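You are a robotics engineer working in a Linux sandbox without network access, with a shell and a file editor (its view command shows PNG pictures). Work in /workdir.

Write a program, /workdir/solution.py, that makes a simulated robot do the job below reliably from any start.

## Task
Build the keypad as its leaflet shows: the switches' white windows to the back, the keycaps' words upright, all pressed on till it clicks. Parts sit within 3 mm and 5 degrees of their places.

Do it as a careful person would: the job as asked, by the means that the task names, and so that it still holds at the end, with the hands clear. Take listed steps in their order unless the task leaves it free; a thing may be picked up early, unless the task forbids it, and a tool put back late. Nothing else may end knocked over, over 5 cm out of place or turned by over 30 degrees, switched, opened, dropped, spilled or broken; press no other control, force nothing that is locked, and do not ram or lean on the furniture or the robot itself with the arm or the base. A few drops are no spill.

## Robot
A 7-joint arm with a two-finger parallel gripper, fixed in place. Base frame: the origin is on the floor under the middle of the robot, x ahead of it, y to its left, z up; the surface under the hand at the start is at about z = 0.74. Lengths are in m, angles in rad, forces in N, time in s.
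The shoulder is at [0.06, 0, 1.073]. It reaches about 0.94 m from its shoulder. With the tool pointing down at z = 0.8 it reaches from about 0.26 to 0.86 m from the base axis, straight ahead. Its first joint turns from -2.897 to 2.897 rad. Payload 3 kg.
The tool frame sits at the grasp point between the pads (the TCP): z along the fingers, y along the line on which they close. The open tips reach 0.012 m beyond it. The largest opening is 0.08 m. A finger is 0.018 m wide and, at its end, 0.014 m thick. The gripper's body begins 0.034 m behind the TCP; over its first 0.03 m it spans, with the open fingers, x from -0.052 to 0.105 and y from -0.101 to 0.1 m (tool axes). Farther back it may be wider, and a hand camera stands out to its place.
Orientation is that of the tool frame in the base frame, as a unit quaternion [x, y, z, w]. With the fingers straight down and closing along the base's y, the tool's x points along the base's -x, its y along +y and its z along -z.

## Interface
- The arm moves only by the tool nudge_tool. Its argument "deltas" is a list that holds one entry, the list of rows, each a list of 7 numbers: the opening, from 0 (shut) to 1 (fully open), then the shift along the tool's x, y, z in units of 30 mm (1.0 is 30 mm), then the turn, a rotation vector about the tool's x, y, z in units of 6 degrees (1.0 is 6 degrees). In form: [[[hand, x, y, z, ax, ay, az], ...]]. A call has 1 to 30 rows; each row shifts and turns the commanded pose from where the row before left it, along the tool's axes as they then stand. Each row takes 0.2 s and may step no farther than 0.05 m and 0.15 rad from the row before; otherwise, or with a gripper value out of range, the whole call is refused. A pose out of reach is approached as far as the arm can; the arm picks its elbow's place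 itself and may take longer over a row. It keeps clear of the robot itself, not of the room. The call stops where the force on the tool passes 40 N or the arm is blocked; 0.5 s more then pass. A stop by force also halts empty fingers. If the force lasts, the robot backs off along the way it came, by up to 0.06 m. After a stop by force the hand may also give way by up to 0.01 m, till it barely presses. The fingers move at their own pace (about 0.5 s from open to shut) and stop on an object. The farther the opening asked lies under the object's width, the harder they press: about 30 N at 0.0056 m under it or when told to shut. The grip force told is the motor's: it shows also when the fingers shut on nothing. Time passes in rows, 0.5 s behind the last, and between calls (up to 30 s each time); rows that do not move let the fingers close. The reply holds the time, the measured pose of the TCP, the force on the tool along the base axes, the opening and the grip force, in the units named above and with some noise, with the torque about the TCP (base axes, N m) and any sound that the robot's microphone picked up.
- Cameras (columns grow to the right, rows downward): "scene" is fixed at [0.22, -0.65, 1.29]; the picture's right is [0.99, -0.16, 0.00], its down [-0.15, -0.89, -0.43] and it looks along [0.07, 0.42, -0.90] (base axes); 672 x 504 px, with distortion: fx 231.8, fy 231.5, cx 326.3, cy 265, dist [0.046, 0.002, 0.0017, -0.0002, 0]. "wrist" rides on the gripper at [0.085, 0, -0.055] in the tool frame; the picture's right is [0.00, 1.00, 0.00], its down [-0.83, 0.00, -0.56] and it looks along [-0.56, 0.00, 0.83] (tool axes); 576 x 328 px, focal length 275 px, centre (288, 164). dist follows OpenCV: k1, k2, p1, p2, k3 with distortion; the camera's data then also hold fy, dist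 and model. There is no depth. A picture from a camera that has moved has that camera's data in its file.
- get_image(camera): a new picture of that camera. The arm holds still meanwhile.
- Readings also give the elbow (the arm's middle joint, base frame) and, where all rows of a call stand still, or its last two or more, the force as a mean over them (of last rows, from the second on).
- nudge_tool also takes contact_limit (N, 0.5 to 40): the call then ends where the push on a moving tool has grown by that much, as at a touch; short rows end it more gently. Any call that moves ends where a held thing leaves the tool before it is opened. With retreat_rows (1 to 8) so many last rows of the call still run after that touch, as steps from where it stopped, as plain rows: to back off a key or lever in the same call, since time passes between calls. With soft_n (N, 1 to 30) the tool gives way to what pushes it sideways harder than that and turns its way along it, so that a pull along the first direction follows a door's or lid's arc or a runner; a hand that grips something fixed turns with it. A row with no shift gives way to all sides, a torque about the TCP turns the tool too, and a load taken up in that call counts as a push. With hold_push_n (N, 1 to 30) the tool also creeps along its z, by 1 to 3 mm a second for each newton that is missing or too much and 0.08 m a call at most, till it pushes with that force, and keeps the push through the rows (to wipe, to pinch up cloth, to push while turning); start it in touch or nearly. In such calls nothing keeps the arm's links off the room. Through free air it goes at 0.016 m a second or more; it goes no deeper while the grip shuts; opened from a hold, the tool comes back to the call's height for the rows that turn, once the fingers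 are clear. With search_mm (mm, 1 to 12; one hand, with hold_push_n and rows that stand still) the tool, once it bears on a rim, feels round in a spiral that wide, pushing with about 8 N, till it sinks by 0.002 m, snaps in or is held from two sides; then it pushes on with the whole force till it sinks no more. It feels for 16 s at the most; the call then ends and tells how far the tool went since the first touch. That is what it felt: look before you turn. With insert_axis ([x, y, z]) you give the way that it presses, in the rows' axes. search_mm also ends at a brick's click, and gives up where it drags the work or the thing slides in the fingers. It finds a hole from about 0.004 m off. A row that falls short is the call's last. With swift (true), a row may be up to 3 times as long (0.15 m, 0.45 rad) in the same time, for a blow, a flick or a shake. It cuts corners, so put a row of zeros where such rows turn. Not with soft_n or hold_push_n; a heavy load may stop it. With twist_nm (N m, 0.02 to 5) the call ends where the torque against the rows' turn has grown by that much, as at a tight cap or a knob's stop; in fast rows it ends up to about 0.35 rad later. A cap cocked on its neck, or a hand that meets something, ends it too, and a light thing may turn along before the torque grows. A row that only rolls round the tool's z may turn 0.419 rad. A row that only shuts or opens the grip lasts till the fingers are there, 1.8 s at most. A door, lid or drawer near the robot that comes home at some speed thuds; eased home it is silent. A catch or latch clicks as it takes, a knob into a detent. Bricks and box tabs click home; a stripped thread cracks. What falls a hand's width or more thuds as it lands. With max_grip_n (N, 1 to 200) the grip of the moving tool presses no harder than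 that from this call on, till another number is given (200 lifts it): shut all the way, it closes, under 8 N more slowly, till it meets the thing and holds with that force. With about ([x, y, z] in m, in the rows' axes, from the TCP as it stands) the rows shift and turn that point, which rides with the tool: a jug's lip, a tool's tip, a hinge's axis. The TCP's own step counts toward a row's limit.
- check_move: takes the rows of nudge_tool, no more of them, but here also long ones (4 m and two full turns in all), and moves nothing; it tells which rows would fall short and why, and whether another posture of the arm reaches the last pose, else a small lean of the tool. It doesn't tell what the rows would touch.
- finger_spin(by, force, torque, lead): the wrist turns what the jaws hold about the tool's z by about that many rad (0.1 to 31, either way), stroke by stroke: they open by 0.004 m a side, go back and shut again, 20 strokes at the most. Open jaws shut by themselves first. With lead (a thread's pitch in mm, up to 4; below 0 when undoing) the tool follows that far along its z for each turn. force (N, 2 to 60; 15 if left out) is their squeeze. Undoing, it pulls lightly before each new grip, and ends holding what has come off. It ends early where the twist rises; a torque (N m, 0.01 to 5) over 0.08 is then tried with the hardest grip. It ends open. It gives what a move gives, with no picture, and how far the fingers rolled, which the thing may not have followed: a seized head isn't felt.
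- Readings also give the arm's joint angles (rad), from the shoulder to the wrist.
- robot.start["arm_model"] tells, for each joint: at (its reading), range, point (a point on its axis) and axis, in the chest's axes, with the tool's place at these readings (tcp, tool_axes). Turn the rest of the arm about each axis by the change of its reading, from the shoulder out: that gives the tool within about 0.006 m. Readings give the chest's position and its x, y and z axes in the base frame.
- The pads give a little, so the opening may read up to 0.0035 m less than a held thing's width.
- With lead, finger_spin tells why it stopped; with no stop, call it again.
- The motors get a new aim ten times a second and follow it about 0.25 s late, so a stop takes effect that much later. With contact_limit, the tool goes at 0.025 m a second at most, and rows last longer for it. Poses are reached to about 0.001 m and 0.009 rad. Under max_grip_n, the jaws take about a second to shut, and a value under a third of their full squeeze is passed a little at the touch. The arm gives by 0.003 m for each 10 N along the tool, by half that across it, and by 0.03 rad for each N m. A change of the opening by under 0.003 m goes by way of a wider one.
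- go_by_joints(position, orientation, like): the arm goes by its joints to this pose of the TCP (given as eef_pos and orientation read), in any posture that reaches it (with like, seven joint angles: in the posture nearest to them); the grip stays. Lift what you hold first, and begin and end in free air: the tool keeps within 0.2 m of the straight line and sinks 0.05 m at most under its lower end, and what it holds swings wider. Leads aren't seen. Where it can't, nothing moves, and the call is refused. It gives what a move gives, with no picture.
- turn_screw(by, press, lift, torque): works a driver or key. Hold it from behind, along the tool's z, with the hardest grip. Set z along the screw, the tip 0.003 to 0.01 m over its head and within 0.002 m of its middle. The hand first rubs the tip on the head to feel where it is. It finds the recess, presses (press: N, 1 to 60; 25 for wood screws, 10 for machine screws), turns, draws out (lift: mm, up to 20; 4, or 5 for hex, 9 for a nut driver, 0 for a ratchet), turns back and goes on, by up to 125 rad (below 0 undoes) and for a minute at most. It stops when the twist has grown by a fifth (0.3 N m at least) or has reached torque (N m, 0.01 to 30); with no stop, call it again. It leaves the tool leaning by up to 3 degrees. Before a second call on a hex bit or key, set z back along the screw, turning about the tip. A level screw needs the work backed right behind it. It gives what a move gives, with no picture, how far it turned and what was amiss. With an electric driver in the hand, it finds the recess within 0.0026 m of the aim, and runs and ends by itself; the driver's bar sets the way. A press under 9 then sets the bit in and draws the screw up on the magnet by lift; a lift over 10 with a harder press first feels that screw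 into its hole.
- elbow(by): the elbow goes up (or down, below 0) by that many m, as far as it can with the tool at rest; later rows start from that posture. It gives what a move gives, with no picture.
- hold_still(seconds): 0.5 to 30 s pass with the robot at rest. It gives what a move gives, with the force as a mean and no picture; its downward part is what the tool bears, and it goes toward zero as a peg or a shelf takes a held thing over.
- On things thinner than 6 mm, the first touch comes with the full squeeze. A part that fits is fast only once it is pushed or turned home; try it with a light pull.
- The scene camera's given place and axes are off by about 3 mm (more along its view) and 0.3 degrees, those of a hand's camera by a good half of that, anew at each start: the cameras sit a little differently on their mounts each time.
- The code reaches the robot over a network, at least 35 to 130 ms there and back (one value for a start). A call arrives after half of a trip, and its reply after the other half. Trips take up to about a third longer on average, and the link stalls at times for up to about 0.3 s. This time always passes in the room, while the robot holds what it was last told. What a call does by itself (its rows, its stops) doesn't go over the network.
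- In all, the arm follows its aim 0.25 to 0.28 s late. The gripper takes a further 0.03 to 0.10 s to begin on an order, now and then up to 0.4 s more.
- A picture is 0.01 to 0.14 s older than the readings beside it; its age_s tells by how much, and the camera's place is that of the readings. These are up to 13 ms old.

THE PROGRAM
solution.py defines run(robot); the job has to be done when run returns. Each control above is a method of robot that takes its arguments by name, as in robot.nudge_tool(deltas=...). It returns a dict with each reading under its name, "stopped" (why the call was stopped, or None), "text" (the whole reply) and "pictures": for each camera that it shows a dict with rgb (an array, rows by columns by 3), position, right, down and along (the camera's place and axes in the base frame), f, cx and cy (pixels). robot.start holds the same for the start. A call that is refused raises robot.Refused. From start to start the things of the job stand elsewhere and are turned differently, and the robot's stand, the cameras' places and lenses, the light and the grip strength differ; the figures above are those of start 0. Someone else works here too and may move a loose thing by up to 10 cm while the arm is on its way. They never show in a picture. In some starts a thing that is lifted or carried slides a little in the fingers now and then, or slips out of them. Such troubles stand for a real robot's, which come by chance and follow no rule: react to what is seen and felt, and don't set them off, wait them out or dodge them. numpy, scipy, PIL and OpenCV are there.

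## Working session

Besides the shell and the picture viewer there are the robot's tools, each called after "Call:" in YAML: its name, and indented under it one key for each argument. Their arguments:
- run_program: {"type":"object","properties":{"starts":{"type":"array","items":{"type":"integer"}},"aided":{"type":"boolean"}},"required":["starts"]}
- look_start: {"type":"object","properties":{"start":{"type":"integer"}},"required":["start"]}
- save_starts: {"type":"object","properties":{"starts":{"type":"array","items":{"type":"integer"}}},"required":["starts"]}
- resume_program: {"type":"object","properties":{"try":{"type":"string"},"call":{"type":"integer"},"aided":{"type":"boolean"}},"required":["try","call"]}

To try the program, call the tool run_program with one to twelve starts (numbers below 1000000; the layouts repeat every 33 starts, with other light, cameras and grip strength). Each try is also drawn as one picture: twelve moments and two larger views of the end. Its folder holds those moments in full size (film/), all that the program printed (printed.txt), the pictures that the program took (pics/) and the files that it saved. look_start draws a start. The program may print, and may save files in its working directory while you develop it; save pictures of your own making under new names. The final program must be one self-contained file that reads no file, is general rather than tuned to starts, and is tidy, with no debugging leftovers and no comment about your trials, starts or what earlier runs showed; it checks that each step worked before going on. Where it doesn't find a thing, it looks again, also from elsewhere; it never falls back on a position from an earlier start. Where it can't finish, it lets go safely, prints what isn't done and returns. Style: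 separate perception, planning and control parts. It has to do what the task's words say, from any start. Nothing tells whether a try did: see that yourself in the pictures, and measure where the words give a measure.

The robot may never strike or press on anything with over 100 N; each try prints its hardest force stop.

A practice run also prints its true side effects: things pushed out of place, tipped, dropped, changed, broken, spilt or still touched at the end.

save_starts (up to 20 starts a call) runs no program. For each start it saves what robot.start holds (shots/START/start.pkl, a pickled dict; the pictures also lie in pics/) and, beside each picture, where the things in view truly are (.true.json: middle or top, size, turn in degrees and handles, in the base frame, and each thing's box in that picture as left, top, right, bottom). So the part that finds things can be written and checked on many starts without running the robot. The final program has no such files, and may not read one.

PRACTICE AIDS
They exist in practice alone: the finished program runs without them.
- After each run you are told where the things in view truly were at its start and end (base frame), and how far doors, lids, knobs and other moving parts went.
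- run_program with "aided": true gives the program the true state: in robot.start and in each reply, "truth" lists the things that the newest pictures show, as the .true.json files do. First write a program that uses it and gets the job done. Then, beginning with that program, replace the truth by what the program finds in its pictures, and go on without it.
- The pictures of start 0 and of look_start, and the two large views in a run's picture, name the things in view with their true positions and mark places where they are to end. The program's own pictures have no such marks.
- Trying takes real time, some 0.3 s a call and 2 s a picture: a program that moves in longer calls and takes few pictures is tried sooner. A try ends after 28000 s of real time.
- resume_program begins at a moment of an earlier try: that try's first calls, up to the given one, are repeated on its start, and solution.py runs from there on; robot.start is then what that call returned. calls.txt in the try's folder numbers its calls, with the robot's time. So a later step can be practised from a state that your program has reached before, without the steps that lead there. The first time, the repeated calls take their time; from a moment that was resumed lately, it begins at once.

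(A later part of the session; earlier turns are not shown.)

```bash
cd /workdir && cat src/32_parts.py src/40_kin.py
```

```text
def level_grid(frame, xs, ys, cell):
    """Points in rows and columns on the plane of a frame."""
    return apply(frame, np.stack(np.meshgrid(np.arange(*xs, cell), np.arange(*ys, cell), [0]), -1)[:, :, 0])


def from_above(views, grid, material):
    """For each view: how much a grid's points look like a material, and whether it shows them."""
    return np.array([(view.sample(view.project(grid), view.likeness(material)),
                      view.sample(view.project(grid), np.float32(view.clear))) for view in views]).swapaxes(0, 1)


def find_leaflet(views, frame):
    """The pose of the leaflet's foot: where, behind the keypad, the bench stops showing."""
    foot = np.ones((24, 240), np.float32)
    foot[8:, 15:-15], foot[14:, :15], foot[14:, -15:] = -1, 0, 0
    best = (-np.inf, None)
    for yaw in np.arange(-6, 6.1, 1.5) * DEG:
        trial = frame @ turned(Z * yaw)
        grid = level_grid(trial, (-0.36, 0.36), (0.13, 0.4), 2 * MM)
        bench, shown = from_above(views, grid, "bench")
        _, match, _, (column, row) = cv2.minMaxLoc(cv2.matchTemplate((bench * shown).max(0) - 0.25, foot, cv2.TM_CCORR))
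        best = max(best, (match, pose_of(grid[row + 8, column + 120], trial[:3, :3])), key=lambda pair: pair[0])
    return best[1]


def floor_heights(views, grid, without=()):
    """The heights of bench, trays, plate and other things on a grid; NaN where no view shows it.

    Shapes to do without are replaced by the floor around them.
    """
    levels = {"bench": 0, "cream": TRAY_HEIGHT, "steel": RAIL_HEIGHT + 5 * MM}
    cell = np.linalg.norm(grid[0, 1] - grid[0, 0])
    disc = lambda size: cv2.getStructuringElement(cv2.MORPH_ELLIPSE, (int(size / cell) | 1,) * 2)
    heights, shown, judged = np.full(grid.shape[:2], np.nan), False, False
    for material, level in reversed(levels.items()):
        seen = np.zeros(grid.shape[:2], np.uint8)
        for view in views:
            pixels = view.project(grid + level * Z)
            free = view.sample(pixels, np.float32(view.clear & ~view.covered(without, 3))) > 0.9
            seen |= free & (view.sample(pixels, view.likeness(material)) > 0.5)
            if not level:
                shown, judged = shown | (view.sample(pixels, np.float32(view.clear)) > 0.9), judged | free
        heights[cv2.morphologyEx(seen, cv2.MORPH_OPEN, disc(5 * MM)) > 0] = level
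    other = cv2.morphologyEx(np.uint8(judged & np.isnan(heights)), cv2.MORPH_OPEN, disc(7 * MM))
    if not np.isnan(heights).all():
        heights = heights[tuple(ndimage.distance_transform_edt(np.isnan(heights), return_distances=False, return_indices=True))]
    heights[cv2.dilate(other, disc(5 * MM)) > 0] = CLUTTER_HEIGHT
    return np.where(shown, heights + BENCH, np.nan)


def spots(kind, views, grid, rises, known=()):
    """Where on a grid, raised by one of some heights, the views show a blob like a part's: (strength, place)."""
    width = kind.radius / np.linalg.norm(grid[0, 1] - grid[0, 0])
    sums, counts = np.zeros((2, len(rises), *grid.shape[:2]))
    for view in views:
        shown = (view.clear & ~view.covered(known)).astype(np.float32)
        layer = np.maximum.reduce([view.likeness(kind.looks[material][0]) for material in kind.looks
                                   if kind.looks[material][0] in (*HUES, "black", "white", "steel")])
        layer = cv2.morphologyEx(layer, cv2.MORPH_OPEN, np.ones((4, 4))) * shown
        for index, rise in enumerate(rises):
            pixels = view.project(grid + rise * Z)
            weight = ramp(cv2.GaussianBlur(view.sample(pixels, shown), (0, 0), width / 2), 0.5, 0.9)
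            level = view.sample(pixels, layer)
            sums[index] += weight * (cv2.GaussianBlur(level, (0, 0), width / 2) - cv2.GaussianBlur(level, (0, 0), 1.5 * width))
            counts[index] += weight
    strength = sums / (counts + 0.3)
    best = strength.max(0)
    peaks = np.argwhere((best == ndimage.maximum_filter(best, int(3 * width))) & (best > 0.06))
    return sorted(((best[row, column], grid[row, column] + rises[strength[:, row, column].argmax()] * Z)
                   for row, column in peaks), key=lambda spot: -spot[0])


@cache
def skin(kind):
    """A part's surface by the likeness that it should show: the pieces' middles and weighted normals."""
    points, normals, materials = kind.shape.patches(1.25 * MM if kind.small else 4 * MM)
    return [(look, points[materials == material], weight * normals[materials == material])
            for material, (look, weight) in kind.looks.items()]


def overlap(kind, poses, views):
    """For each pose of a part: how much of its picture agrees with the views' colours, and how large that is."""
    total, whole = np.zeros(len(poses)), 0
    for view in views:
        relative = inverse(view.pose) @ poses
        eyes = -np.einsum("nji,nj->ni", relative[:, :3, :3], relative[:, :3, 3])
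        for look, points, normals in skin(kind):
            local = points @ relative[:, :3, :3].mT + relative[:, None, :3, 3]
            pixels = view.focal * local[..., :2] / local[..., 2:] + view.centre
            areas = np.maximum(eyes @ normals.T - (points * normals).sum(1), 0) / local[..., 2] ** 3
            total += (areas * view.sample(pixels, (2 * view.likeness(look) - 1) * view.clear)).sum(1)
            whole += areas.sum(1)
    return total, whole


def lowest(shape, poses):
    return (poses[..., 2, :3] @ shape.corners.T).min(-1) + poses[..., 2, 3]


def agreement(kind, poses, views):
    """The overlap, less what a pose loses by sinking into the bench."""
    total, whole = overlap(kind, poses, views)
    return total - whole * ramp(BENCH - lowest(kind.shape, poses), 0.5 * MM, 8 * MM)


@cache
def attitudes(kind):
    """Rotations that cover, in steps of some 15 degrees, the ways in which a part may lie."""
    step, steepest = (15 * DEG, np.pi) if kind.small else (10 * DEG, 25 * DEG)
    return np.array([turn(Z * yaw) @ turn(X * tilt) @ turn(Z * spin)
                     for tilt in np.arange(0, steepest + 1e-6, step)
                     for yaw in np.arange(0, 2 * np.pi, step) if tilt or not yaw
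                     for spin in np.arange(0, 2 * np.pi / kind.folds, step)])


def variants(kind, pose):
    """The poses that give a part the same outline."""
    folds = kind.folds if kind.folds <= 4 else 1
    return [pose @ turned(Z * 2 * np.pi * k / folds) for k in range(folds)]


def distinct(kind, poses, scores, count):
    """The best-scoring poses of those that differ clearly from each other."""
    chosen, scores = [], scores.copy()
    while len(chosen) < count and scores.max() > -np.inf:
        chosen.append(poses[scores.argmax()])
        alike = poses[:, :3, 2] @ chosen[-1][:3, 2] > np.cos(14 * DEG)
        spin = np.arctan2(*(poses[:, :3, 0] @ chosen[-1][:3, 1::-1]).T)
        scores[alike & (np.abs(wrapped(spin * kind.folds)) / kind.folds < 14 * DEG)] = -np.inf
    return np.array(chosen)


def climbed(kind, poses, views, freedom, rounds=10, tries=24):
    """Improves each pose's overlap by random steps that grow ever smaller."""
    random = np.random.default_rng(0)
    for size in np.geomspace(1, 0.2, rounds):
        steps = random.normal(size=(len(poses), tries, 6)) * size * freedom * np.repeat([kind.radius / 12, 6 * DEG], 3)
        steps[:, 0] = 0
        moves = np.tile(np.eye(4), (len(poses), tries, 1, 1))
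        moves[..., :3, :3] = Rotation.from_rotvec(steps[..., 3:].reshape(-1, 3)).as_matrix().reshape(-1, tries, 3, 3)
        moves[..., :3, 3] = steps[..., :3]
        trials = poses[:, None] @ moves
        scores = agreement(kind, trials.reshape(-1, 4, 4), views).reshape(-1, tries)
        poses = trials[np.arange(len(poses)), scores.argmax(1)]
    return poses, scores.max(1)


def merit(kind, fit, views):
    """How well a fitted pose explains the views by edges, colours and lettering, and how likely it is."""
    total, whole = overlap(kind, fit.pose[None], views)
    return (fit.score + 0.7 * total[0] / whole[0] + (0.4 * word_match(kind.word, fit.pose, views)[0] if kind.word else 0)
            - ramp(BENCH - lowest(kind.shape, fit.pose), 0.8 * MM, 8 * MM) - 0.06 * ramp(tilt_of(fit.pose), 0, 6 * DEG))


def locate(kind, views, place, hiding=()):
    """The pose of a part that lies about a place, and its edge score."""
    tumbled = np.array([pose for axes in attitudes(kind) for pose in variants(kind, pose_of(place, axes))[:1 if kind.word else 4]])
    tumbled[:, 2, 3] += np.maximum(BENCH - lowest(kind.shape, tumbled), 0)
    level = tumbled[tumbled[:, 2, 2] > 0.999]
    level[:, 2, 3] -= lowest(kind.shape, level)
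    offsets = np.linspace(-0.6, 0.6, 7) * kind.radius
    groups = [(tumbled, RIGID, 22, 5)] + [
        (np.array([shifted(pose, (x, y, BENCH + floor)) for pose in level for x in offsets for y in offsets]), ON_LEVEL, 2, 1)
        for floor in (0, TRAY_HEIGHT, RAIL_HEIGHT)]
    fits = []
    for poses, freedom, many, few in groups:
        poses = distinct(kind, poses, agreement(kind, poses, views), many)
        for pose in distinct(kind, *climbed(kind, poses, views, freedom), few):
            for variant in variants(kind, pose):
                loose = LEVEL if kind.small and freedom is ON_LEVEL else RIGID
                fit = fit_shape(kind.shape, variant, views, (4, 3, 2, 1.5), loose, hiding=hiding)
                if kind.small and loose is RIGID and tilt_of(fit.pose) < 8 * DEG:
                    fit = fit_shape(kind.shape, levelled(fit.pose), views, (2, 1.5), LEVEL, hiding=hiding)
                fits.append(fit)
    return max(fits, key=lambda fit: merit(kind, fit, views))


LETTER_WIDTHS = {"I": 0.28, "J": 0.56, "L": 0.61, "T": 0.61, "E": 0.67, "P": 0.67, "S": 0.67, "Y": 0.67, "O": 0.78, "W": 0.94}
WORD_CELL = 0.125 * MM


@cache
def lettering(word):
    """A word as it stands on its keycap, seen from above."""
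    widths = [LETTER_WIDTHS.get(letter, 0.72) for letter in word]
    size, letters = WORD_LENGTH / WORD_CELL / (sum(widths) - 0.08), []
    for letter, width in zip(word, widths):
        ink = cv2.putText(np.zeros((160, 160), np.uint8), letter, (20, 130), cv2.FONT_HERSHEY_SIMPLEX, 4, 255, 18)
        left, top, across, down = cv2.boundingRect(ink)
        ink = cv2.resize(ink[top:top + down, left:left + across], (int(100 * width) - 10, 70), interpolation=cv2.INTER_AREA)
        letters.append(np.pad(ink, ((15, 15), (5, 5))))
    line = cv2.resize(np.pad(np.hstack(letters), ((0, 0), (10, 10))), None, fx=size / 100, fy=size / 100, interpolation=cv2.INTER_AREA)
    return line.astype(np.float32) * (-1 if word in DARK_WORDS else 1)


def word_match(word, pose, views):
    """How well a keycap's top shows its word upright, and by how much better than upside down."""
    ink = lettering(word)
    half = (np.array(ink.shape[::-1]) + 8) / 2 * WORD_CELL
    top = level_grid(shifted(pose, CAP_TOP * pose[:3, 2]), (-half[0], half[0]), (-half[1], half[1]), WORD_CELL)[::-1]
    matches, weights = [(0, 0)], [1e-3]
    for view in views:
        pixels, towards = view.project(top), view.pose[:3, 3] - pose[:3, 3]
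        if unit(towards) @ pose[:3, 2] > 0.3 and view.sample(pixels, np.float32(view.clear)).min() > 0.5:
            scale = np.linalg.norm([pixels[0, 8] - pixels[0, 0], pixels[8, 0] - pixels[0, 0]], axis=1) / 8
            blurred = cv2.GaussianBlur(ink, (0, 0), sigmaX=0.75 / scale[0], sigmaY=0.75 / scale[1])
            seen = view.sample(pixels).mean(2)
            matches.append([cv2.matchTemplate(image, blurred, cv2.TM_CCOEFF_NORMED).max() for image in (seen, seen[::-1, ::-1].copy())])
            weights.append(scale.prod() ** 2 * 1e4)
    upright, upside_down = np.average(matches, 0, weights)
    return upright, upright - upside_down

# ======================================================================================
# Planning
# ======================================================================================

def tool_down(facing):
    """The axes of a tool that points down while its camera looks towards a heading."""
    return turn(Z * facing) @ np.diag([-1.0, 1.0, -1.0])


class Kinematics:
    """The arm's joints for given poses of the tool, and paths that suit them."""

    MARGIN = 0.1
    STRAIGHTEST_ELBOW = 0.66
    UPRIGHT = np.array([0, 0, 1, 0, 0.5, 0, 0])     # how much each joint is to stay near zero

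    def __init__(self, start):
        model = start["arm_model"]
        chest = pose_of(start["chest position"], np.array(start["chest axes"]).T)
        self.rest = np.array(model["at"])
        self.points = apply(chest, model["point"])
        self.axes = unit(np.array(model["axis"]) @ chest[:3, :3].T)
        self.tool = chest @ pose_of(model["tcp"], np.array(model["tool_axes"]).T)
        self.shoulder = self.points[0] * (1, 1, 0)
        self.low, self.high = (np.array(model["range"]) + (self.MARGIN, -self.MARGIN)).T
        self.low[3] = self.STRAIGHTEST_ELBOW
        self.middle_roll = (self.low[6] + self.high[6]) / 2

    def forward(self, joints):
        """For rows of joint angles: the tool's poses, and a point on and the direction of each axis."""
        carried, points, axes = np.eye(4)[None], [], []
        for angles, point, axis in zip((joints - self.rest).T, self.points, self.axes):
            link = np.tile(np.eye(4), (len(joints), 1, 1))
            link[:, :3, :3] = Rotation.from_rotvec(np.outer(angles, axis)).as_matrix()
            link[:, :3, 3] = point - link[:, :3, :3] @ point
            carried = carried @ link
            points.append(carried[:, :3, :3] @ point + carried[:, :3, 3])
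            axes.append(carried[:, :3, :3] @ axis)
        return carried @ self.tool, np.stack(points, 1), np.stack(axes, 1)

    def solve(self, poses):
        """The joint angles for each pose, elbow up, and whether the arm gets there with room to spare."""
        poses = np.reshape(poses, (-1, 4, 4))
        joints = np.tile([0, 0.5, 0, 1.9, 0, 0.8, 0.0], (len(poses), 1))
        joints[:, 0] = heading((poses[:, :3, 3] - 0.2 * poses[:, :3, 2] - self.shoulder).T)
        change = self.forward(joints)[0][:, :3, :3].mT @ poses[:, :3, :3]
        joints[:, 6] = np.arctan2(change[:, 1, 0] - change[:, 0, 1], change[:, 0, 0] + change[:, 1, 1])
        for pull in np.r_[np.full(8, 0.01), np.zeros(6)]:
            reached, points, axes = self.forward(joints)
            error = np.c_[poses[:, :3, 3] - reached[:, :3, 3],
                          Rotation.from_matrix(poses[:, :3, :3] @ reached[:, :3, :3].mT).as_rotvec() * 0.3]
            slopes = np.concatenate([np.cross(axes, reached[:, None, :3, 3] - points), axes * 0.3], 2)
            weights = pull * self.UPRIGHT ** 2
            step = np.linalg.solve(slopes @ slopes.mT + np.diag(weights + 1e-4),
                                   slopes @ error[..., None] - (weights * joints)[..., None])[..., 0]
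            joints += step / np.maximum(1, np.abs(step).max(1, keepdims=True) / 0.5)
            joints[:, 3] = np.maximum(joints[:, 3], self.low[3] - 0.1)
        joints[:, 6] = wrapped(joints[:, 6] - self.middle_roll) + self.middle_roll
        fits = ((joints > self.low) & (joints < self.high)).all(1)
        return joints, fits & (np.abs(error).max(1) < 0.5 * MM)

    def polar(self, pose):
        """A pose as bearing, distance, height, twist and lean, all as the shoulder sees them."""
        place = pose[:3, 3] - self.shoulder
        axes = turn(-Z * heading(place)) @ pose[:3, :3]
        lean = turn_between(-Z, axes[:, 2])
        twist = heading(-turn(-lean) @ axes[:, 0])
        twist = wrapped(twist + self.middle_roll) - self.middle_roll
        return np.r_[heading(place), np.hypot(*place[:2]), place[2], twist, lean[:2]]

    def from_polar(self, bearing, distance, height, twist, *lean):
        around = turn(Z * bearing)
        return pose_of(self.shoulder + around @ (distance, 0, height), around @ turn([*lean, 0]) @ tool_down(twist))

    def sweep(self, start, end):
        """Poses that lead round the shoulder, with the wrist rolling the way that its joint allows."""
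        first, last = self.polar(start), self.polar(end)
        change = np.abs(last - first)
        count = int(max(np.linalg.norm(change[:3] * (0.8, 1, 1)) / 0.038, (change[0] + np.linalg.norm(change[3:])) / 0.125))
        return [self.from_polar(*values) for values in np.linspace(first, last, count + 2)]
```

```bash
cd /workdir && cat src/41_plan.py src/50_arm.py; cat dev/core.py dev/data.py dev/t3.py dev/t2.py dev/gather.py
```

```text
class Relief:
    """The height of whatever stands on the bench, on a grid round the keypad's first place."""

    CELL, HALF = 1 * MM, 750

    def __init__(self, frame, height):
        self.frame, self.heights = frame, np.full((2 * self.HALF,) * 2, height, np.float32)

    def cells(self, points):
        local = apply(inverse(self.frame), points)[..., :2]
        return np.clip(np.rint(local / self.CELL).astype(int) + self.HALF, 0, 2 * self.HALF - 1)

    def window(self, points, margin):
        """The slices of the grid that hold some points, and the places of their cells."""
        cells, margin = self.cells(points).reshape(-1, 2), int(margin / self.CELL)
        slices = tuple(map(slice, np.maximum(cells.min(0) - margin, 0), np.minimum(cells.max(0) + margin + 1, 2 * self.HALF)))
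        return slices, apply(self.frame, np.stack([*((np.mgrid[slices] - self.HALF) * self.CELL), 0 * self.heights[slices]], -1))

    def under(self, points):
        return self.heights[tuple(np.moveaxis(self.cells(points), -1, 0))]

    def copy(self, least=0.0):
        return Relief(self.frame, np.maximum(self.heights, least))

    def add(self, shape, pose, margin=1 * MM):
        """Raises the relief to a shape at its pose, grown by a margin."""
        slices, places = self.window(apply(pose, shape.corners), margin)
        above = places.reshape(-1, 3) + Z
        tops = above[:, 2] - np.concatenate([shape.cast(eyes, -pose[2:3, :3])[0] for eyes in
                                             np.array_split(apply(inverse(pose), above), 1 + len(above) // 4000)])
        tops = ndimage.maximum_filter(tops.reshape(places.shape[:2]), 2 * int(margin / self.CELL) + 1)
        self.heights[slices] = np.maximum(self.heights[slices], tops)
        return self

    def gaps(self, poses, points):
        """For each pose of the tool: how far the lowest of its points stays above the relief."""
        poses = np.reshape(poses, (-1, 4, 4))
        points = points @ poses[:, :3, :3].mT + poses[:, None, :3, 3]
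        return (points[..., 2] - self.under(points)).min(1)


def viewpoint(target, facing, slant, height, pitch=0.0):
    """The tool's pose from which the camera, at a height over a target, sees it at a slant from the plumb."""
    axes = tool_down(facing) @ turn(Y * pitch)
    eye = target + turn(Z * facing) @ (-height * np.tan(slant), 0, height)
    return pose_of(eye - axes @ GIVEN_MOUNT[:3, 3], axes)


def plan_view(kinematics, relief, place, small, facings):
    """A pose for a close look at a place, from another side than those already used; None if there is none."""
    outward, poses, costs = heading(place - kinematics.shoulder), [], []
    heights, best_slant = ((0.118, 0.15, 0.19), 32 if facings else 16) if small else ((0.2, 0.25), 28)
    for twist, slant, height, pitch in itertools.product(range(-105, 196, 15), (16, 28, 36, 44, 52), heights, (0, -12, -24)):
        if slant + pitch < 45:
            poses.append(viewpoint(place, outward + twist * DEG, slant * DEG, height, pitch * DEG))
            apart = min((abs(wrapped(outward + twist * DEG - facing)) for facing in facings), default=np.pi) / DEG
            costs.append(abs(slant - best_slant) / 10 - pitch / 12 + height / 0.03 + abs(twist) / 90 + max(80 - apart, 0) / 15)
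    poses = np.array(poses)[np.argsort(costs)]
    poses = poses[relief.gaps(poses, hand_points(FULL_OPENING)) > 3 * MM]
    for first in range(0, len(poses), 200):
        reached = kinematics.solve(poses[first:first + 200])[1]
        if reached.any():
            return poses[first + reached.argmax()]
    return None


def plan_route(kinematics, relief, start, end, points):
    """Poses that lead from one pose to another clear of the relief; None if there are none."""
    ends = np.array([kinematics.polar(start), kinematics.polar(end)])
    least = min(2 * MM, *relief.gaps([start, end], points)) - 1 * MM
    for farthest, rise in ((1, 0), (1, 0.015), (1, 0.04), (0.72, 0.015), (0.66, 0.04), (0.58, 0.08), (0.5, 0.14)):
        vias = [kinematics.from_polar(bearing, min(distance, farthest), height + rise, *rest)
                for bearing, distance, height, *rest in ends]
        stops = [start, *vias, end] if rise else [start, end]
        poses = np.array([pose for pair in itertools.pairwise(stops) for pose in kinematics.sweep(*pair)[1:]])
        if relief.gaps(poses, points).min() >= least and kinematics.solve(poses[:-1] if len(poses) > 1 else poses)[1].all():
            return poses
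    return None


@dataclass
class Grasp:
    hold: Hold
    grip: np.ndarray                  # the tool in the hold's frame, once the pads have squared the part up
    tool: np.ndarray                  # the tool in the room, as the fingers close
    opening: float
    mounts: bool                      # whether the part can go straight to its seat


RESTS = {0: 0.0, 30: 2.0, 45: 2.5, 78: 4.0, 90: 4.5, 110: 5.5}     # tilts to set a part down at, in degrees, and their costs


def best_rest(kind, hold, grip):
    """The turn about the closing line at which a part is best set down with the hand clear of the bench, and its cost."""
    corners, hand = apply(inverse(hold.frame), kind.shape.corners), apply(grip, REST_POINTS)
    for tilt, cost in RESTS.items() if kind.small else [(0, 0.0)]:
        for angle in (tilt * DEG, -tilt * DEG):
            up = np.array([-np.sin(angle), 0, np.cos(angle)])
            if (hand @ up).min() > (corners @ up).min() + 1 * MM:
                return angle, cost
    return None, np.inf


def grips(kind, hold, pose):
    """The ways to lay the pads on a hold whose frame is at a pose: (cost, grip, whether it mounts the part)."""
    aside = np.arange(-9, 10, 3) * MM if hold.length < 0.02 else np.arange(-60, 61, 15) * MM
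    for flip, pitch in itertools.product((0, np.pi), np.arange(-180, 180, 6) * DEG):
        axes = tool_down(flip) @ turn(Y * pitch)
        if (pose[:3, :3] @ axes)[2, 2] > -np.cos(52 * DEG):
            continue
        if pitch == 0 and hold.tips is not None and (tilt_of(pose) < 4 * DEG or not kind.small):
            for offset in [0] if kind.small else aside[1:-1]:
                yield abs(offset) / 0.03 - 10, pose_of((offset, 0, hold.tips + TIP), axes), True
        across, along = hold.face @ axes[:, 0], hold.face @ axes[:, 2]
        for offset, depth in itertools.product(aside, np.array([0, 1.5, 3, 4.5, 6, 8]) * MM):
            under = hold.face[(np.abs(across - offset) < PAD_WIDTH / 2 - 0.5 * MM) & (along < depth - 0.5 * MM)]
            grip = pose_of(hold.middle + axes @ (offset, 0, depth - TIP), axes)
            if len(under) >= 8 and grip[2, 3] + TIP * axes[2, 2] - abs(axes[2, 0]) * PAD_WIDTH / 2 > hold.deepest:
                lopsided = abs(under[:, 0].mean()) / (0.2 * hold.length) + np.linalg.norm(hold.frame[:3, 3]) / 0.04
                yield (2 * max(1 - len(under) / 36, 0) + lopsided + 0.5 * abs(offset) / aside.max()
                       + best_rest(kind, hold, grip)[1]), grip, False


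def plan_grasp(kinematics, relief, kind, pose):
    """The best grasp that the arm reaches with the hand clear of the relief; None if there is none."""
    options = []
    for hold in kind.holds:
        frame = pose @ hold.frame
        rolls = [roll for roll in np.array([0, 6, -6, 12, -12, 18, -18]) * DEG
                 if abs((frame @ turned(X * roll))[2, 1]) < np.sin(24 * DEG) and (kind.small or abs(roll) < 7 * DEG)]
        leans = [(roll, frame @ turned(X * roll, hold.middle)) for roll in rolls]
        for cost, grip, mounts in grips(kind, hold, frame) if rolls else ():
            for roll, lean in leans:
                if cost < np.inf and not (mounts and roll):
                    tool = lean @ grip
                    options.append((cost + abs(roll) / (5 * DEG) + np.arccos(min(-tool[2, 2], 1)) / (40 * DEG), hold, grip, tool, mounts))
    options.sort(key=lambda option: option[0])
    best = (np.inf, None)
    for first in range(0, len(options), 300):
        if options[first][0] > best[0]:
            break
        for hold, (margin, penalty) in itertools.product(kind.holds, ((7 * MM, 0), (4 * MM, 1))):
            batch = [option for option in options[first:first + 300] if option[1] is hold]
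            if not batch:
                continue
            tools = np.array([option[3] for option in batch])
            gaps = relief.gaps(tools, hand_points(hold.width + margin, hold.width))
            costs = np.array([option[0] for option in batch]) + penalty + 2 * ramp(gaps, 2 * MM, 0.6 * MM)
            costs[gaps < 0.6 * MM] = np.inf
            open_to = np.flatnonzero(costs < best[0])
            if len(open_to):
                costs[open_to[~kinematics.solve(tools[open_to])[1]]] = np.inf
            if costs.min() < best[0]:
                _, _, grip, tool, mounts = batch[costs.argmin()]
                best = (costs.min(), Grasp(hold, grip, tool, hold.width + margin, mounts))
    return best[1]


def plan_set_down(kinematics, relief, kind, hold, grip):
    """The tool's pose for setting a held part down on free bench in easy reach; None if there is none."""
    rest = turned(Y * (best_rest(kind, hold, grip)[0] or 0))
    rest[2, 3] -= lowest(kind.shape, rest @ inverse(hold.frame))
    slices, places = relief.window(apply(relief.frame, [(-0.45, -0.3, 0), (0.3, 0.15, 0)]), 0)
    room = ndimage.distance_transform_edt(np.pad(relief.heights[slices] < BENCH + 2 * MM, 1))[1:-1, 1:-1] * relief.CELL
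    places, room = places[::15, ::15].reshape(-1, 3), room[::15, ::15].ravel()
    needed = (0.03 if kind.small else 0.085) + np.linalg.norm(hold.frame[:3, 3])
    costs = (np.abs(np.linalg.norm((places - kinematics.shoulder)[:, :2], axis=1) - 0.52) / 0.05
             + np.linalg.norm(places - relief.frame[:3, 3], axis=1) / 0.15 + 8 * ramp(room, needed + 0.025, needed / 2))
    for place in places[np.argsort(costs)[:150:3]]:
        tools = np.array([pose_of(place, turn(Z * yaw)) @ rest @ grip for yaw in np.arange(24) * 15 * DEG])
        good = kinematics.solve(tools)[1] & (relief.gaps(tools, hand_points(hold.width + 6 * MM, hold.width)) > 0.5 * MM)
        corners = apply(inverse(hold.frame @ grip), kind.shape.corners)
        good &= relief.gaps(tools, corners) > -1 * MM
        if good.any():
            return min(tools[good], key=lambda tool: abs(kinematics.polar(tool)[3] - 30 * DEG))
    return None

# ======================================================================================
# Control
# ======================================================================================

class Arm:
    """Moves the tool and keeps the newest readings."""

    ROW_SHIFT, ROW_TURN, ROWS = 0.03, 6 * DEG, 30

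    def __init__(self, robot):
        self.robot = robot
        self.camera = Camera()
        self.hand = 1.0
        self.take(robot.start)

    def take(self, reply):
        self.reply = reply
        self.pose = pose_of(reply["eef_pos"], Rotation.from_quat(reply["orientation"]).as_matrix())
        self.joints = np.array(reply["joint angles"])
        self.width = reply["width"]
        self.force = np.array(reply.get("mean force", reply["force"]))
        return reply

    def steps(self, steps, **options):
        """Makes steps in the tool's own axes; returns whether none was stopped."""
        rows = [[self.hand, *(step[:3] / self.ROW_SHIFT), *(step[3:] / self.ROW_TURN)] for step in steps]
        for first in range(0, len(rows), self.ROWS):
            chunk = np.array(rows[first:first + self.ROWS]).tolist()
            if self.take(self.robot.nudge_tool(deltas=[chunk], **options))["stopped"]:
                return False
        return True

    def through(self, poses, stride=0.04, swing=0.13, rest=0, **options):
        """Goes in straight lines through poses, then stands still for some rows."""
        steps, last = [], self.pose
        for pose in poses:
            whole = step_between(last, pose)
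            count = int(max(np.linalg.norm(whole[:3]) / stride, np.linalg.norm(whole[3:]) / swing)) + 1
            path = [stepped(last, whole * k / count) for k in range(count + 1)]
            steps += [step_between(*pair) for pair in itertools.pairwise(path)]
            last = pose
        return self.steps(steps + [np.zeros(6)] * rest, **options)

    def settle(self, pose, within=0.4 * MM, tries=5):
        """Corrects the last fraction of a millimetre."""
        for _ in range(tries):
            error = step_between(self.pose, pose)
            if np.abs(error[:3]).max() < within and np.abs(error[3:]).max() < within / 0.08:
                break
            self.through([pose], rest=1)

    def set_opening(self, opening, **options):
        self.hand = float(np.clip(opening / FULL_OPENING, 0, 1))
        self.steps([np.zeros(6)], **options)

    def picture(self):
        return View(self.robot.get_image(camera="wrist")["pictures"]["wrist"], self.width, self.camera)
import glob,pickle,sys,time,os
for _f in sorted(glob.glob('/workdir/src/*.py')): exec(compile(open(_f).read(),_f,'exec'))
np.set_printoptions(suppress=True,linewidth=200,precision=2)
def draw(v,shape,pose,sc=4,pad=12,gamma=0.7,hiding=(),text=None):
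    e=expected_edges(shape,pose,v,hiding)
    c=v.project(apply(pose,shape.corners)); lo=np.clip(c.min(0)-pad,0,[570,320]).astype(int); hi=np.clip(c.max(0)+pad,lo+4,[576,328]).astype(int)
    im=cv2.resize(((v.rgb[lo[1]:hi[1],lo[0]:hi[0],::-1]/255)**gamma*255).astype(np.uint8),None,fx=sc,fy=sc,interpolation=cv2.INTER_CUBIC)
    for p in (e.pixels-lo+.5)*sc-.5: cv2.circle(im,(int(p[0]*16),int(p[1]*16)),12,(0,0,255),-1,cv2.LINE_AA,4)
    if text: cv2.putText(im,text,(2,12),0,0.45,(255,0,255),1)
    return im
def tile(ims,cols,out='/tmp/a.png',cell=None):
    if cell: ims=[cv2.resize(i,None,fx=min(cell[0]/i.shape[1],cell[1]/i.shape[0]),fy=min(cell[0]/i.shape[1],cell[1]/i.shape[0]),interpolation=cv2.INTER_AREA) for i in ims]
    H=max(i.shape[0] for i in ims); W=max(i.shape[1] for i in ims); g=np.zeros(((len(ims)+cols-1)//cols*H,cols*W,3),np.uint8)
    for k,i in enumerate(ims): g[k//cols*H:k//cols*H+i.shape[0],k%cols*W:k%cols*W+i.shape[1]]=i
    cv2.imwrite(out,g)
def fmt(p): return '%s yaw %.1f tilt %.1f'%(p[:3,3]*1e3,heading(p[:3,0])/DEG,tilt_of(p)/DEG)
def look_pose(target,dist,yaw,pitch):
    R=tool_down(yaw*DEG)@turn(Y*(pitch-55.8)*DEG)
    return pose_of(np.array(target)-R@(CAMERA_AXIS*dist+GIVEN_MOUNT[:3,3]),R)
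if os.path.exists('/tmp/a.png') and 'runs' not in os.getcwd(): os.remove('/tmp/a.png')
from core import *
def load(run):
    log=pickle.load(open(run+'/log.pkl','rb')); cam=Camera(); T=[]; V=[]
    for name,p,w,truth,j,pose in log:
        V.append((name,View(p,w,cam)))
        for t in truth:
            if not any(u['name']==t['name'] and np.hypot(*np.subtract(u['centre'],t['centre'])[:2])<0.004 for u in T): T.append(t)
    return V,T,cam
RUNS=sorted(glob.glob('/workdir/runs/020_*'))
def sel(V,k): return [v for n,v in V if n[0]==k]
def base_of(V,cam):
    best=max((find_base(v,BASE) for v in sel(V,'base')[:3]),key=lambda f:f.score)
    f=fit_shape(BASE,best.pose,sel(V,'base'),(6,4,3,2,1.5,1.5),ON_LEVEL,np.array([2e-3]*3+[3e-3]*3))
    return f,pose_of((*f.pose[:2,3],.74),turn(Z*heading(f.pose[:3,0])))
def parts_of(V,T):
    out=[]; P=[(n,v) for n,v in V if n[0]=='part']
    for n,v in P:
        if n[3]==0:
            t=[t for t in T if t['name']==n[1] and np.hypot(*np.subtract(t['centre'],n[2])[:2])<.004][0]
            out.append((t,[w for m,w in P if m[1:3]==n[1:3]]))
    return out
_C={}
def get(r):
    if r not in _C:
        V,T,cam=load(r); f,F=base_of(V,cam); cam.grey=np.median([np.median(v.rgb[:200].reshape(-1,3),0) for v in sel(V,'survey')[:3]],0)/BENCH_TINT; _C[r]=(V,T,cam,f.pose,F)
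    return _C[r]

def paint(v):
    cols={'red':(0,0,255),'orange':(0,128,255),'yellow':(0,255,255),'green':(0,200,0),'teal':(200,200,0),'blue':(255,0,0),'purple':(200,0,160),'black':(160,120,255),'bench':(90,50,20),'cream':(40,90,110),'white':(255,255,255)}
    return np.clip(sum(v.likeness(k)[...,None]*np.array(c) for k,c in cols.items())*(0.4+0.6*v.clear[...,None]),0,255).astype(np.uint8)
def bgr(v): return v.rgb[...,::-1].astype(np.uint8)
from data import *
KN={'keypad board':BOARD_KIND,'switch plate':PLATE_KIND,'key switch':SWITCH_KIND,'knurled knob':KNOB_KIND,**{k.name:k for k in CAP_KINDS.values()}}
K=Kinematics(pickle.load(open('/workdir/shots/5/start.pkl','rb'))); ims=[]
for r in RUNS[int(sys.argv[1])::2]:
    V,T,cam,B,F=get(r); sv=sel(V,'survey'); L=find_leaflet(sv[3:],F); R=Relief(F,BENCH+CLUTTER_HEIGHT); t0=time.time()
    def note(vs,pts,m,wo=()):
        sl,pl=R.window(pts,m); h=floor_heights(vs,pl,wo); R.heights[sl]=np.where(np.isnan(h),R.heights[sl],h)
    note(sv,apply(F,[(-.65,-.35,0),(.5,.48,0)]),0,[(BASE,B)]); print('floor',time.time()-t0); n=0
    for t,vs in parts_of(V,T):
        k=KN[t['name']]; f=locate(k,vs,np.array(t['centre']))
        if f.score<.3: continue
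        note(vs,f.pose[:3,3],.07 if k.small else .13,[(k.shape,f.pose),(BASE,B)]); Q=R.copy().add(BASE,B).add(LEAFLET,L,5*MM); t0=time.time()
        g=plan_grasp(K,Q,k,f.pose); dt=time.time()-t0; rr=np.linalg.norm((f.pose[:3,3]-K.shoulder)[:2])
        if g is None or not g.mounts:
            if g:
                rest=best_rest(k,g.hold,g.grip)[0]; sd=plan_set_down(K,Q,k,g.hold,g.grip)
                print(r[-2:],t['name'],'r %.2f tilt %d'%(rr,t['tilt']),'hold',k.holds.index(g.hold),'lean %.0f pitch %.0f roll %.0f rest %.0f open %.0f'%(180-tilt_of(g.tool)/DEG,180-tilt_of(g.grip)/DEG,np.linalg.norm(step_between(f.pose@g.hold.frame@g.grip,g.tool)[3:])/DEG,rest/DEG,(g.opening-g.hold.width)*1e3),'tip',apply(g.grip,(0,0,TIP))[[0,2]]*1e3,'down',None if sd is None else np.round(apply(inverse(F),sd[:3,3])[:2]*1e3),'%.1fs'%dt)
            else: print(r[-2:],t['name'],'r %.2f tilt %d'%(rr,t['tilt']),'NONE %.1fs'%dt)
            sl,pl=Q.window(f.pose[:3,3],.05 if k.small else .12); im=cv2.applyColorMap(np.uint8(np.clip((Q.heights[sl]-BENCH)*8000,0,255)),cv2.COLORMAP_VIRIDIS); sc=200/im.shape[0]
            im=cv2.resize(im,None,fx=sc,fy=sc,interpolation=cv2.INTER_NEAREST); ph=cv2.resize(np.uint8(vs[0].sample(vs[0].project(pl+Z*.004))[...,::-1]),None,fx=sc,fy=sc)
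            for p in apply(g.tool,[q for q in hand_points(g.opening) if q[2]>.012]) if g else []: c=(Q.cells(p)-[sl[0].start,sl[1].start])*sc; cv2.circle(im,(int(c[1]),int(c[0])),1,(0,0,255),-1)
            cv2.putText(ph,r[-2:]+t['name'][:8],(2,12),0,.45,(0,0,255)); ims+=[np.hstack([ph,im])]
        else: n+=1
    print(r[-2:],'direct',n)
pickle.dump(ims,open('/tmp/ims%s.pkl'%sys.argv[1],'wb'))
from data import *
for r in RUNS:
    V,T,cam,B,F=get(r); sv=sel(V,'survey'); L=find_leaflet(sv[3:],F); known=[(BASE,B),(LEAFLET,L)]; out=[]; t0=time.time()
    for k,name in [(BOARD_KIND,'keypad board'),(PLATE_KIND,'switch plate'),(SWITCH_KIND,'key switch'),(KNOB_KIND,'white keycap')]+[(k,k.name) for k in list(CAP_KINDS.values())[1:]]:
        sp=spots(k,sv,level_grid(F,(-.48,.36),(-.32,.36),k.radius/5),np.array([6,11,16])*MM,known); tr=np.array([t['centre'] for t in T if t['name']==name])
        d=[np.hypot(*(tr-p)[:,:2].T).min() for s,p in sp]
        if k is BOARD_KIND: known.append((BOARD,locate(k,sv,sp[0][1]).pose)); 
        out.append(name[:5]+' '+' '.join('%d%s'%(s*100,'*' if e<k.radius else '') for (s,p),e in list(zip(sp,d))[:len(tr)+(5 if k is KNOB_KIND else 2)]))
    print(r[-2:],' | '.join(out),'%.1f'%(time.time()-t0))
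import sys
sys.path.insert(0,'/workdir/dev')
from xp import *
def run(robot):
    a=Arm(robot); K=Kinematics(robot.start); log=[]; T={}
    def shot(name):
        r=robot.get_image(camera='wrist'); p=r['pictures']['wrist']; log.append((name,p,a.width,r['truth'],a.joints,a.pose))
        for t in r['truth']:
            if t['name'] in('keypad leaflet','keypad board','switch plate','keypad base') or 'keycap' in t['name']: T[t['name']]=t
            elif t['name'] in('key switch','knurled knob') and name[0]=='survey' and not any(k[0]==t['name'] and np.hypot(*np.subtract(v['centre'],t['centre'])[:2])<.02 for k,v in T.items()): T[(t['name'],len(T))]=t
        return View(p,a.width,a.camera)
    def go(P):
        a.through(K.sweep(a.pose,P)[1:],rest=3); e=step_between(a.pose,P)
        if a.reply['stopped'] or np.abs(e[:3]).max()>0.005: print('off',e*1e3,a.reply['stopped'],a.joints,K.solve(P)[0])
    bearing=K.polar(a.pose)[0]; best=Fit(np.eye(4))
    for b in sorted(np.arange(-60,61,30)*DEG,key=lambda b:abs(b-0.6*bearing)):
        go(K.from_polar(b,0.42,1.02,0,0,0)); f=find_base(shot(('seek',)),0.74); print('seek',round(b/DEG),round(f.score,2),end='; ')
        if f.score>best.score and np.hypot(*f.pose[:2,3])<0.8: best=f
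        if best.score>0.62: break
    if best.score<0.5: print('no base'); return
    B=best.pose; yaw=heading(B[:3,0]); F=pose_of((*B[:2,3],0.74),turn(Z*yaw))
    for x,y in ((.17,-.26),(-.04,-.26),(-.24,-.24),(-.24,-.02),(-.04,-.02),(.17,-.02)):
        go(viewpoint(apply(F,(x,y,0)),yaw+90*DEG,0,0.29)); shot(('survey',x,y))
    for f,s,h,p in ((90,10,.17,25),(0,34,.15,0),(90,40,.13,0),(180,34,.15,0),(180,10,.17,25)):
        go(viewpoint(B[:3,3],yaw+f*DEG,s*DEG,h,p*DEG)); shot(('base',f,s))
    go(viewpoint(apply(F,(0,0.0,0)),yaw+90*DEG,0,0.27,-12*DEG)); shot(('leaflet',))
    t=T.get('keypad leaflet'); L=pose_of((*t['centre'][:2],0.74),turn(Z*t['yaw']*DEG))@pose_of((0,-0.0965,0)) if t else F@pose_of((0,0.245,0))
    rel=Relief.level(F).with_things([(LEAFLET,L)],10); pts=np.vstack([HAND_POINTS,finger_points(0.08)])
    go(pose_of((*B[:2,3],0.87),tool_down(yaw+90*DEG)))
    todo=[(k,t) for k,t in T.items() if k not in('keypad leaflet','keypad base','keycap board')]
    todo.sort(key=lambda kt:heading(apply(inverse(F),kt[1]['centre'])[[1,0]]*[-1,1])%(2*np.pi))
    for k,t in todo:
        c=np.array(t['centre']); az=heading(c-K.shoulder); big=k in('keypad board','switch plate'); used=[]
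        for n in range(2):
            C=[(f,s,p) for f in range(-90,91,15) for s in (20,34,45) for p in (0,-12)]
            P=np.array([viewpoint(c,az+f*DEG,s*DEG,0.16 if big else 0.13,p*DEG) for f,s,p in C])
            ok=K.solve(P)[1]&(rel.gaps(P,pts)>0.015)
            cost=np.array([abs(s-(20,34)[n])/10-p/6+(abs(f+40)/30 if n==0 else abs(abs(f-used[0])-80)/15) for f,s,p in C])+1e3*~ok
            i=cost.argmin(); used.append(C[i][0])
            if not ok[i]: print('no view',k,c); continue
            if rel.gaps(np.array(K.sweep(a.pose,P[i])),pts).min()<0.008: go(pose_of(apply(F,(0,0,0.1)),tool_down(yaw+90*DEG)))
            go(P[i]); shot(('part',t['name'],tuple(c),n))
    pickle.dump(log,open('log.pkl','wb')); print('leaflet',fmt(inverse(F)@L),len(todo))
```

View /workdir/start0/pics/000_scene.png

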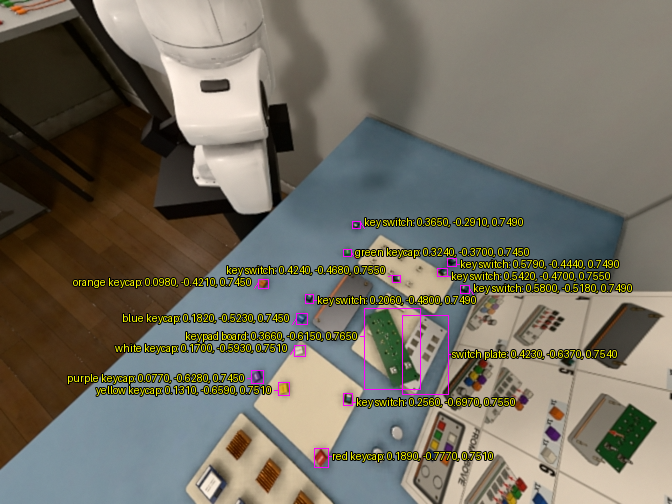

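```bash
cd /workdir && cat dev/xp.py; ls runs; ls runs/015*; head -c 3500 runs/015*/printed.txt; head -30 runs/015*/calls.txt | cut -c1-250
```

```text
from core import *
def short(r):
    return '%s z %.1f F %s T %s w %.1f g %.0f %s'%((r['stopped'] or '-')[:40],r['eef_pos'][2]*1e3,r.get('mean force',r['force']),r['ft_torque'],r['width']*1e3,r['grip_force'],' | '.join(l for l in r['text'].split('\n') if l.split(':')[0] not in ('clock','eef_pos','orientation','force','mean force','ft_torque','width','grip_force','joint angles','elbow','chest position','chest axes',"joints allow a turn about the tool's z of",'truth') and not l.startswith('stopped')))
class Xp:
    def __init__(s,robot):
        s.a=Arm(robot); s.robot=robot; s.ims=[]; s.log=[]
    def go(s,P,h=0.87):
        a=s.a; f0=heading(-a.pose[:3,0]); f1=heading(-P[:3,0])
        az=lambda p:heading(p[:2,3]-[0.06,0])
        r0=wrapped(f0-az(a.pose)-45*DEG); r1=wrapped(f1-az(P)-45*DEG); d=r1-r0+az(P)-az(a.pose)
        A=np.r_[a.pose[:2,3],max(h,a.pose[2,3])]; B=np.r_[P[:2,3],max(h,P[2,3])]
        a.through([pose_of(A,a.pose[:3,:3])]+[pose_of(A+(B-A)*k/3,tool_down(f0+d*k/3)) for k in (1,2)]+[pose_of(B,P[:3,:3]),P],rest=2); a.settle(P,1*MM,2)
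    def shot(s,name=''):
        s.a.steps([np.zeros(6)]*2); v=s.a.picture(); s.log.append((name,v.rgb.astype(np.uint8),v.tool,s.a.width)); return v
    def look(s,t,specs,name=''):
        out=[]
        for d,f,p in specs: s.go(look_pose(t,d,f,p),0.82); out.append(s.shot(name))
        return out
    def inhand(s,shape,rel,free=np.array([1,1e-4,3e-4,2e-3,1,2e-3]),reaches=(4,3,2,1.5),sc=3):
        v=s.shot('inhand'); f=fit_shape(shape,v.tool@rel,[v],reaches,free); r2=inverse(v.tool)@f.pose
        print('  inhand',step_between(rel,r2)*1e3,'score %.2f'%f.score); s.ims.append(draw(v,shape,f.pose,sc)); return r2
    def down(s,depth,limit,stride=0.002):
        s.a.through([shifted(s.a.pose,-Z*depth)],stride=stride,contact_limit=limit); print('  down',short(s.a.reply))
    def save(s,cols=3,cell=(600,400)):
        tile(s.ims,cols,'fits.png',cell); pickle.dump(s.log,open('log.pkl','wb'))
def grasp_rel(tcp,flip,pitch=0):
    """tool pose in the part's frame"""
    return pose_of(np.array(tcp)*MM,tool_down(np.pi*flip)@turn(Y*pitch*DEG))
def brief(a,T,rel):
    r=a.reply; s=step_between(T,a.pose@rel)*1e3
    return '%s F %s w %.1f %s %s'%(s[:3],np.round(T[:3,:3].T@a.force,1),a.width*1e3,'STOP' if r['stopped'] else '',' '.join(l for l in r['text'].split('\n') if 'heard' in l))
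HELD=np.array([1,1e-3,1e-5,1e-3,1e-3,1e-3])
class Spy:
    def __init__(s,robot): s.r=robot; s.start=robot.start; s.Refused=robot.Refused; s.n=0
    def __getattr__(s,k):
        def f(**kw):
            r=getattr(s.r,k)(**kw); s.n+=1
            for l in r['text'].split('\n'):
                if 'heard' in l: print('      <<call %d %s %s at %s %s>>'%(s.n,k,l,r.get('eef_pos'),[q for q in r if 'hear' in q or 'sound' in q]))
            return r
        return f
002_start1
005_start25
006_start25
007_start25
008_start19
008_start25
009_start25
010_start23
011_start23
012_start23
013_start23
014_start23
015_start23
016_start23
017_start23
018_start23
019_start34
019_start38
019_start57
020_start37
020_start38
020_start40
020_start43
020_start45
020_start46
020_start49
020_start55
020_start57
020_start62
calls.txt
film
film.png
fits.png
log.pkl
pics
printed.txt
solution.py
board [430.32  68.11 745.85] yaw -17.8 tilt 1.3 0.7579903960708354
  inhand [ 0.2  -0.14 -0.18  3.64  4.96  2.2 ] score 0.74
  down - z 772.8 F [0.7, -0.7, -0.5] T [-0.01, -0.01, -0.04] w 57.0 g 18 
   [-0.31 -0.33  2.22] F [ 0.7 -0.7 -0.5] T [-0.01, -0.01, -0.04] w 57.0  
    [-0.41 -0.23  1.22] F [ 0.54 -0.29 -0.44] T [-0.01, -0.03, 0.01] w 57.0  
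    [-0.31 -0.23  1.22] F [ 0.28 -0.04 -0.24] T [-0.02, -0.02, 0.02] w 57.0  
    [-0.11 -0.43  0.22] F [ 0.16 -0.16 -0.6 ] T [-0.01, 0.01, 0.01] w 57.0  
    [-0.11 -0.2  -0.18] F [0.09 0.14 1.56] T [-0.09, -0.06, 0.0] w 57.0  
    [-0.11 -0.2  -0.18] F [-0.89 -0.24  5.49] T [0.08, -0.08, -0.03] w 57.0  
    [-0.11 -0.1  -0.18] F [-1.2   0.11  5.12] T [0.09, -0.1, -0.01] w 57.0  
    [-0.11 -0.1  -0.18] F [-2.18  0.54  8.12] T [0.03, -0.1, -0.07] w 57.0  
    [-0.11 -0.1  -0.28] F [-2.05  0.71  7.72] T [-0.01, 0.06, -0.05] w 57.0  
    [-0.11 -0.1  -0.28] F [-2.82  0.66 10.29] T [-0.03, 0.08, -0.01] w 57.0  
    [ 0.01  0.01 -1.68] F [-3.23  0.61 12.98] T [-0.03, 0.06, -0.06] w 57.0  
    [ 0.01  0.08 -1.88] F [-4.42 -0.76 12.81] T [-0.02, 0.06, -0.03] w 57.0  
    [-0.19  0.11 -2.58] F [-3.24  0.37 12.88] T [0.04, 0.06, -0.03] w 57.0  
    [-0.2   0.2  -2.68] F [-6.95  2.06 16.32] T [-0.03, 0.0, -0.1] w 57.0  
    [-0.19  0.21 -2.68] F [-4.85 -0.73 15.55] T [0.0, 0.02, -0.02] w 57.0  
    [-0.19  0.21 -2.68] F [-6.6  -0.58 18.43] T [-0.02, 0.06, -0.01] w 57.0  
    [-0.19  0.31 -2.78] F [-7.2  -0.15 20.43] T [0.01, 0.08, -0.02] w 57.0  
    [-0.19  0.31 -2.78] F [-7.97 -0.21 22.96] T [0.02, 0.1, -0.04] w 57.0  
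  wait [-0.19  0.31 -2.78] F [-8.13  0.03 22.96] T [-0.03, 0.1, -0.02] w 57.0  
    [-0.19  0.31 -2.78] F [-9.03 -0.14 25.53] T [0.01, 0.06, -0.04] w 57.0  
  up [-0.19  0.31 -2.78] F [-8.48 -0.12 23.15] T [-0.04, 0.06, 0.04] w 57.0  
  up [-0.19  0.41 -2.78] F [-7.22 -0.32 21.03] T [-0.04, -0.04, -0.02] w 57.0  
  up [-0.19  0.41 -2.88] F [-5.19  1.58 18.25] T [-0.09, -0.03, -0.17] w 57.0  
  up [-0.19  0.41 -2.88] F [-5.08 -0.79 15.75] T [0.1, 0.0, 0.07] w 57.0  
  up [-0.19  0.41 -2.88] F [-3.39  1.48 13.33] T [-0.12, 0.01, -0.1] w 57.0  
  up [-0.12  0.41 -2.78] F [-2.39  1.19 10.63] T [0.03, 0.17, -0.13] w 57.0  
  up [-0.12  0.41 -2.78] F [-1.66  0.71  8.56] T [-0.05, 0.19, -0.13] w 57.0  
  up [-0.12  0.41 -2.78] F [-1.77  1.08  8.05] T [0.09, -0.14, -0.15] w 57.0  
  back [-0.25 -0.13 -2.68] F [ 0.06 -0.15  0.41] T [0.01, 0.0, -0.03] w 57.0  
  open [-0.25 -0.13 -2.68] F [0.04 0.08 0.52] T [0.0, -0.02, -0.02] w 70.2  
  placed [-0.22  0.15  0.23  1.77 -0.62  2.8 ] 0.7399460942274673
plate [731.18 -99.79 756.35] yaw -88.5 tilt 0.3 0.8556761657989845
  inhand [  0.1   -0.05   0.05 -16.49   1.64   0.81] score 0.64
  down - z 777.9 F [0.1, -0.3, 0.2] T [-0.01, 0.03, 0.0] w 57.1 g 19 
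   [-0.26 -0.44  3.55] F [ 0.1 -0.3  0.2] T [-0.01, 0.03, 0.0] w 57.1  
    [-0.16  0.06  2.75] F [-0.2  -2.59  0.1 ] T [-0.06, 0.01, -0.02] w 57.1  
    [-0.27  0.05  1.55] F [ 0.08 -0.81 -0.33] T [-0.01, -0.01, -0.01] w 57.1  
    [-0.17 -0.05  0.15] F [-0.71 -0.61 -0.68] T [0.04, -0.05, 0.0] w 57.1  ['heard: snap']
  wait [-0.17 -0.05  0.15] F [-1.31 -0.77 -1.11] T [0.0, 0.01, -0.02] w 57.1  
    [-0.17 -0.05  0.15] F [-2.7   0.14 -2.36] T [0.01, -0.05, -0.03] w 57.1  
    [-0.17 -0.05  0.15] F [-1.65 -0.19  2.01] T [0.0, -0.02, 0.02] w 57.1  
    [-0.17 -0.05  0.05] F [-3.13 -1.76  5.51] T [0.01, 0.05, 0.02] w 57.1  
    [-0.17 -0.05  0.05] F [-1.91  0.15  4.76] T [0.0, 0.02, -0.03] w 57.1  
   1 3.8 s nudge_tool
2 4.7 s nudge_tool
3 5.7 s nudge_tool
4 6.7 s nudge_tool
5 6.7 s get_image
6 11.1 s nudge_tool
7 12.1 s nudge_tool
8 13.1 s nudge_tool
9 13.2 s get_image
10 14.4 s nudge_tool
11 16.7 s nudge_tool
12 17.7 s nudge_tool
13 19.3 s nudge_tool
14 20.2 s nudge_tool
15 21.2 s nudge_tool
16 22.2 s nudge_tool
17 23.2 s nudge_tool
18 24.4 s nudge_tool
19 26.7 s nudge_tool
20 27.7 s nudge_tool
21 27.8 s get_image
22 32.0 s nudge_tool
23 33.0 s nudge_tool
24 34.0 s nudge_tool
25 34.9 s nudge_tool
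26 35.9 s nudge_tool
27 36.9 s nudge_tool
28 37.9 s nudge_tool
29 39.8 s nudge_tool
30 41.0 s nudge_tool
```

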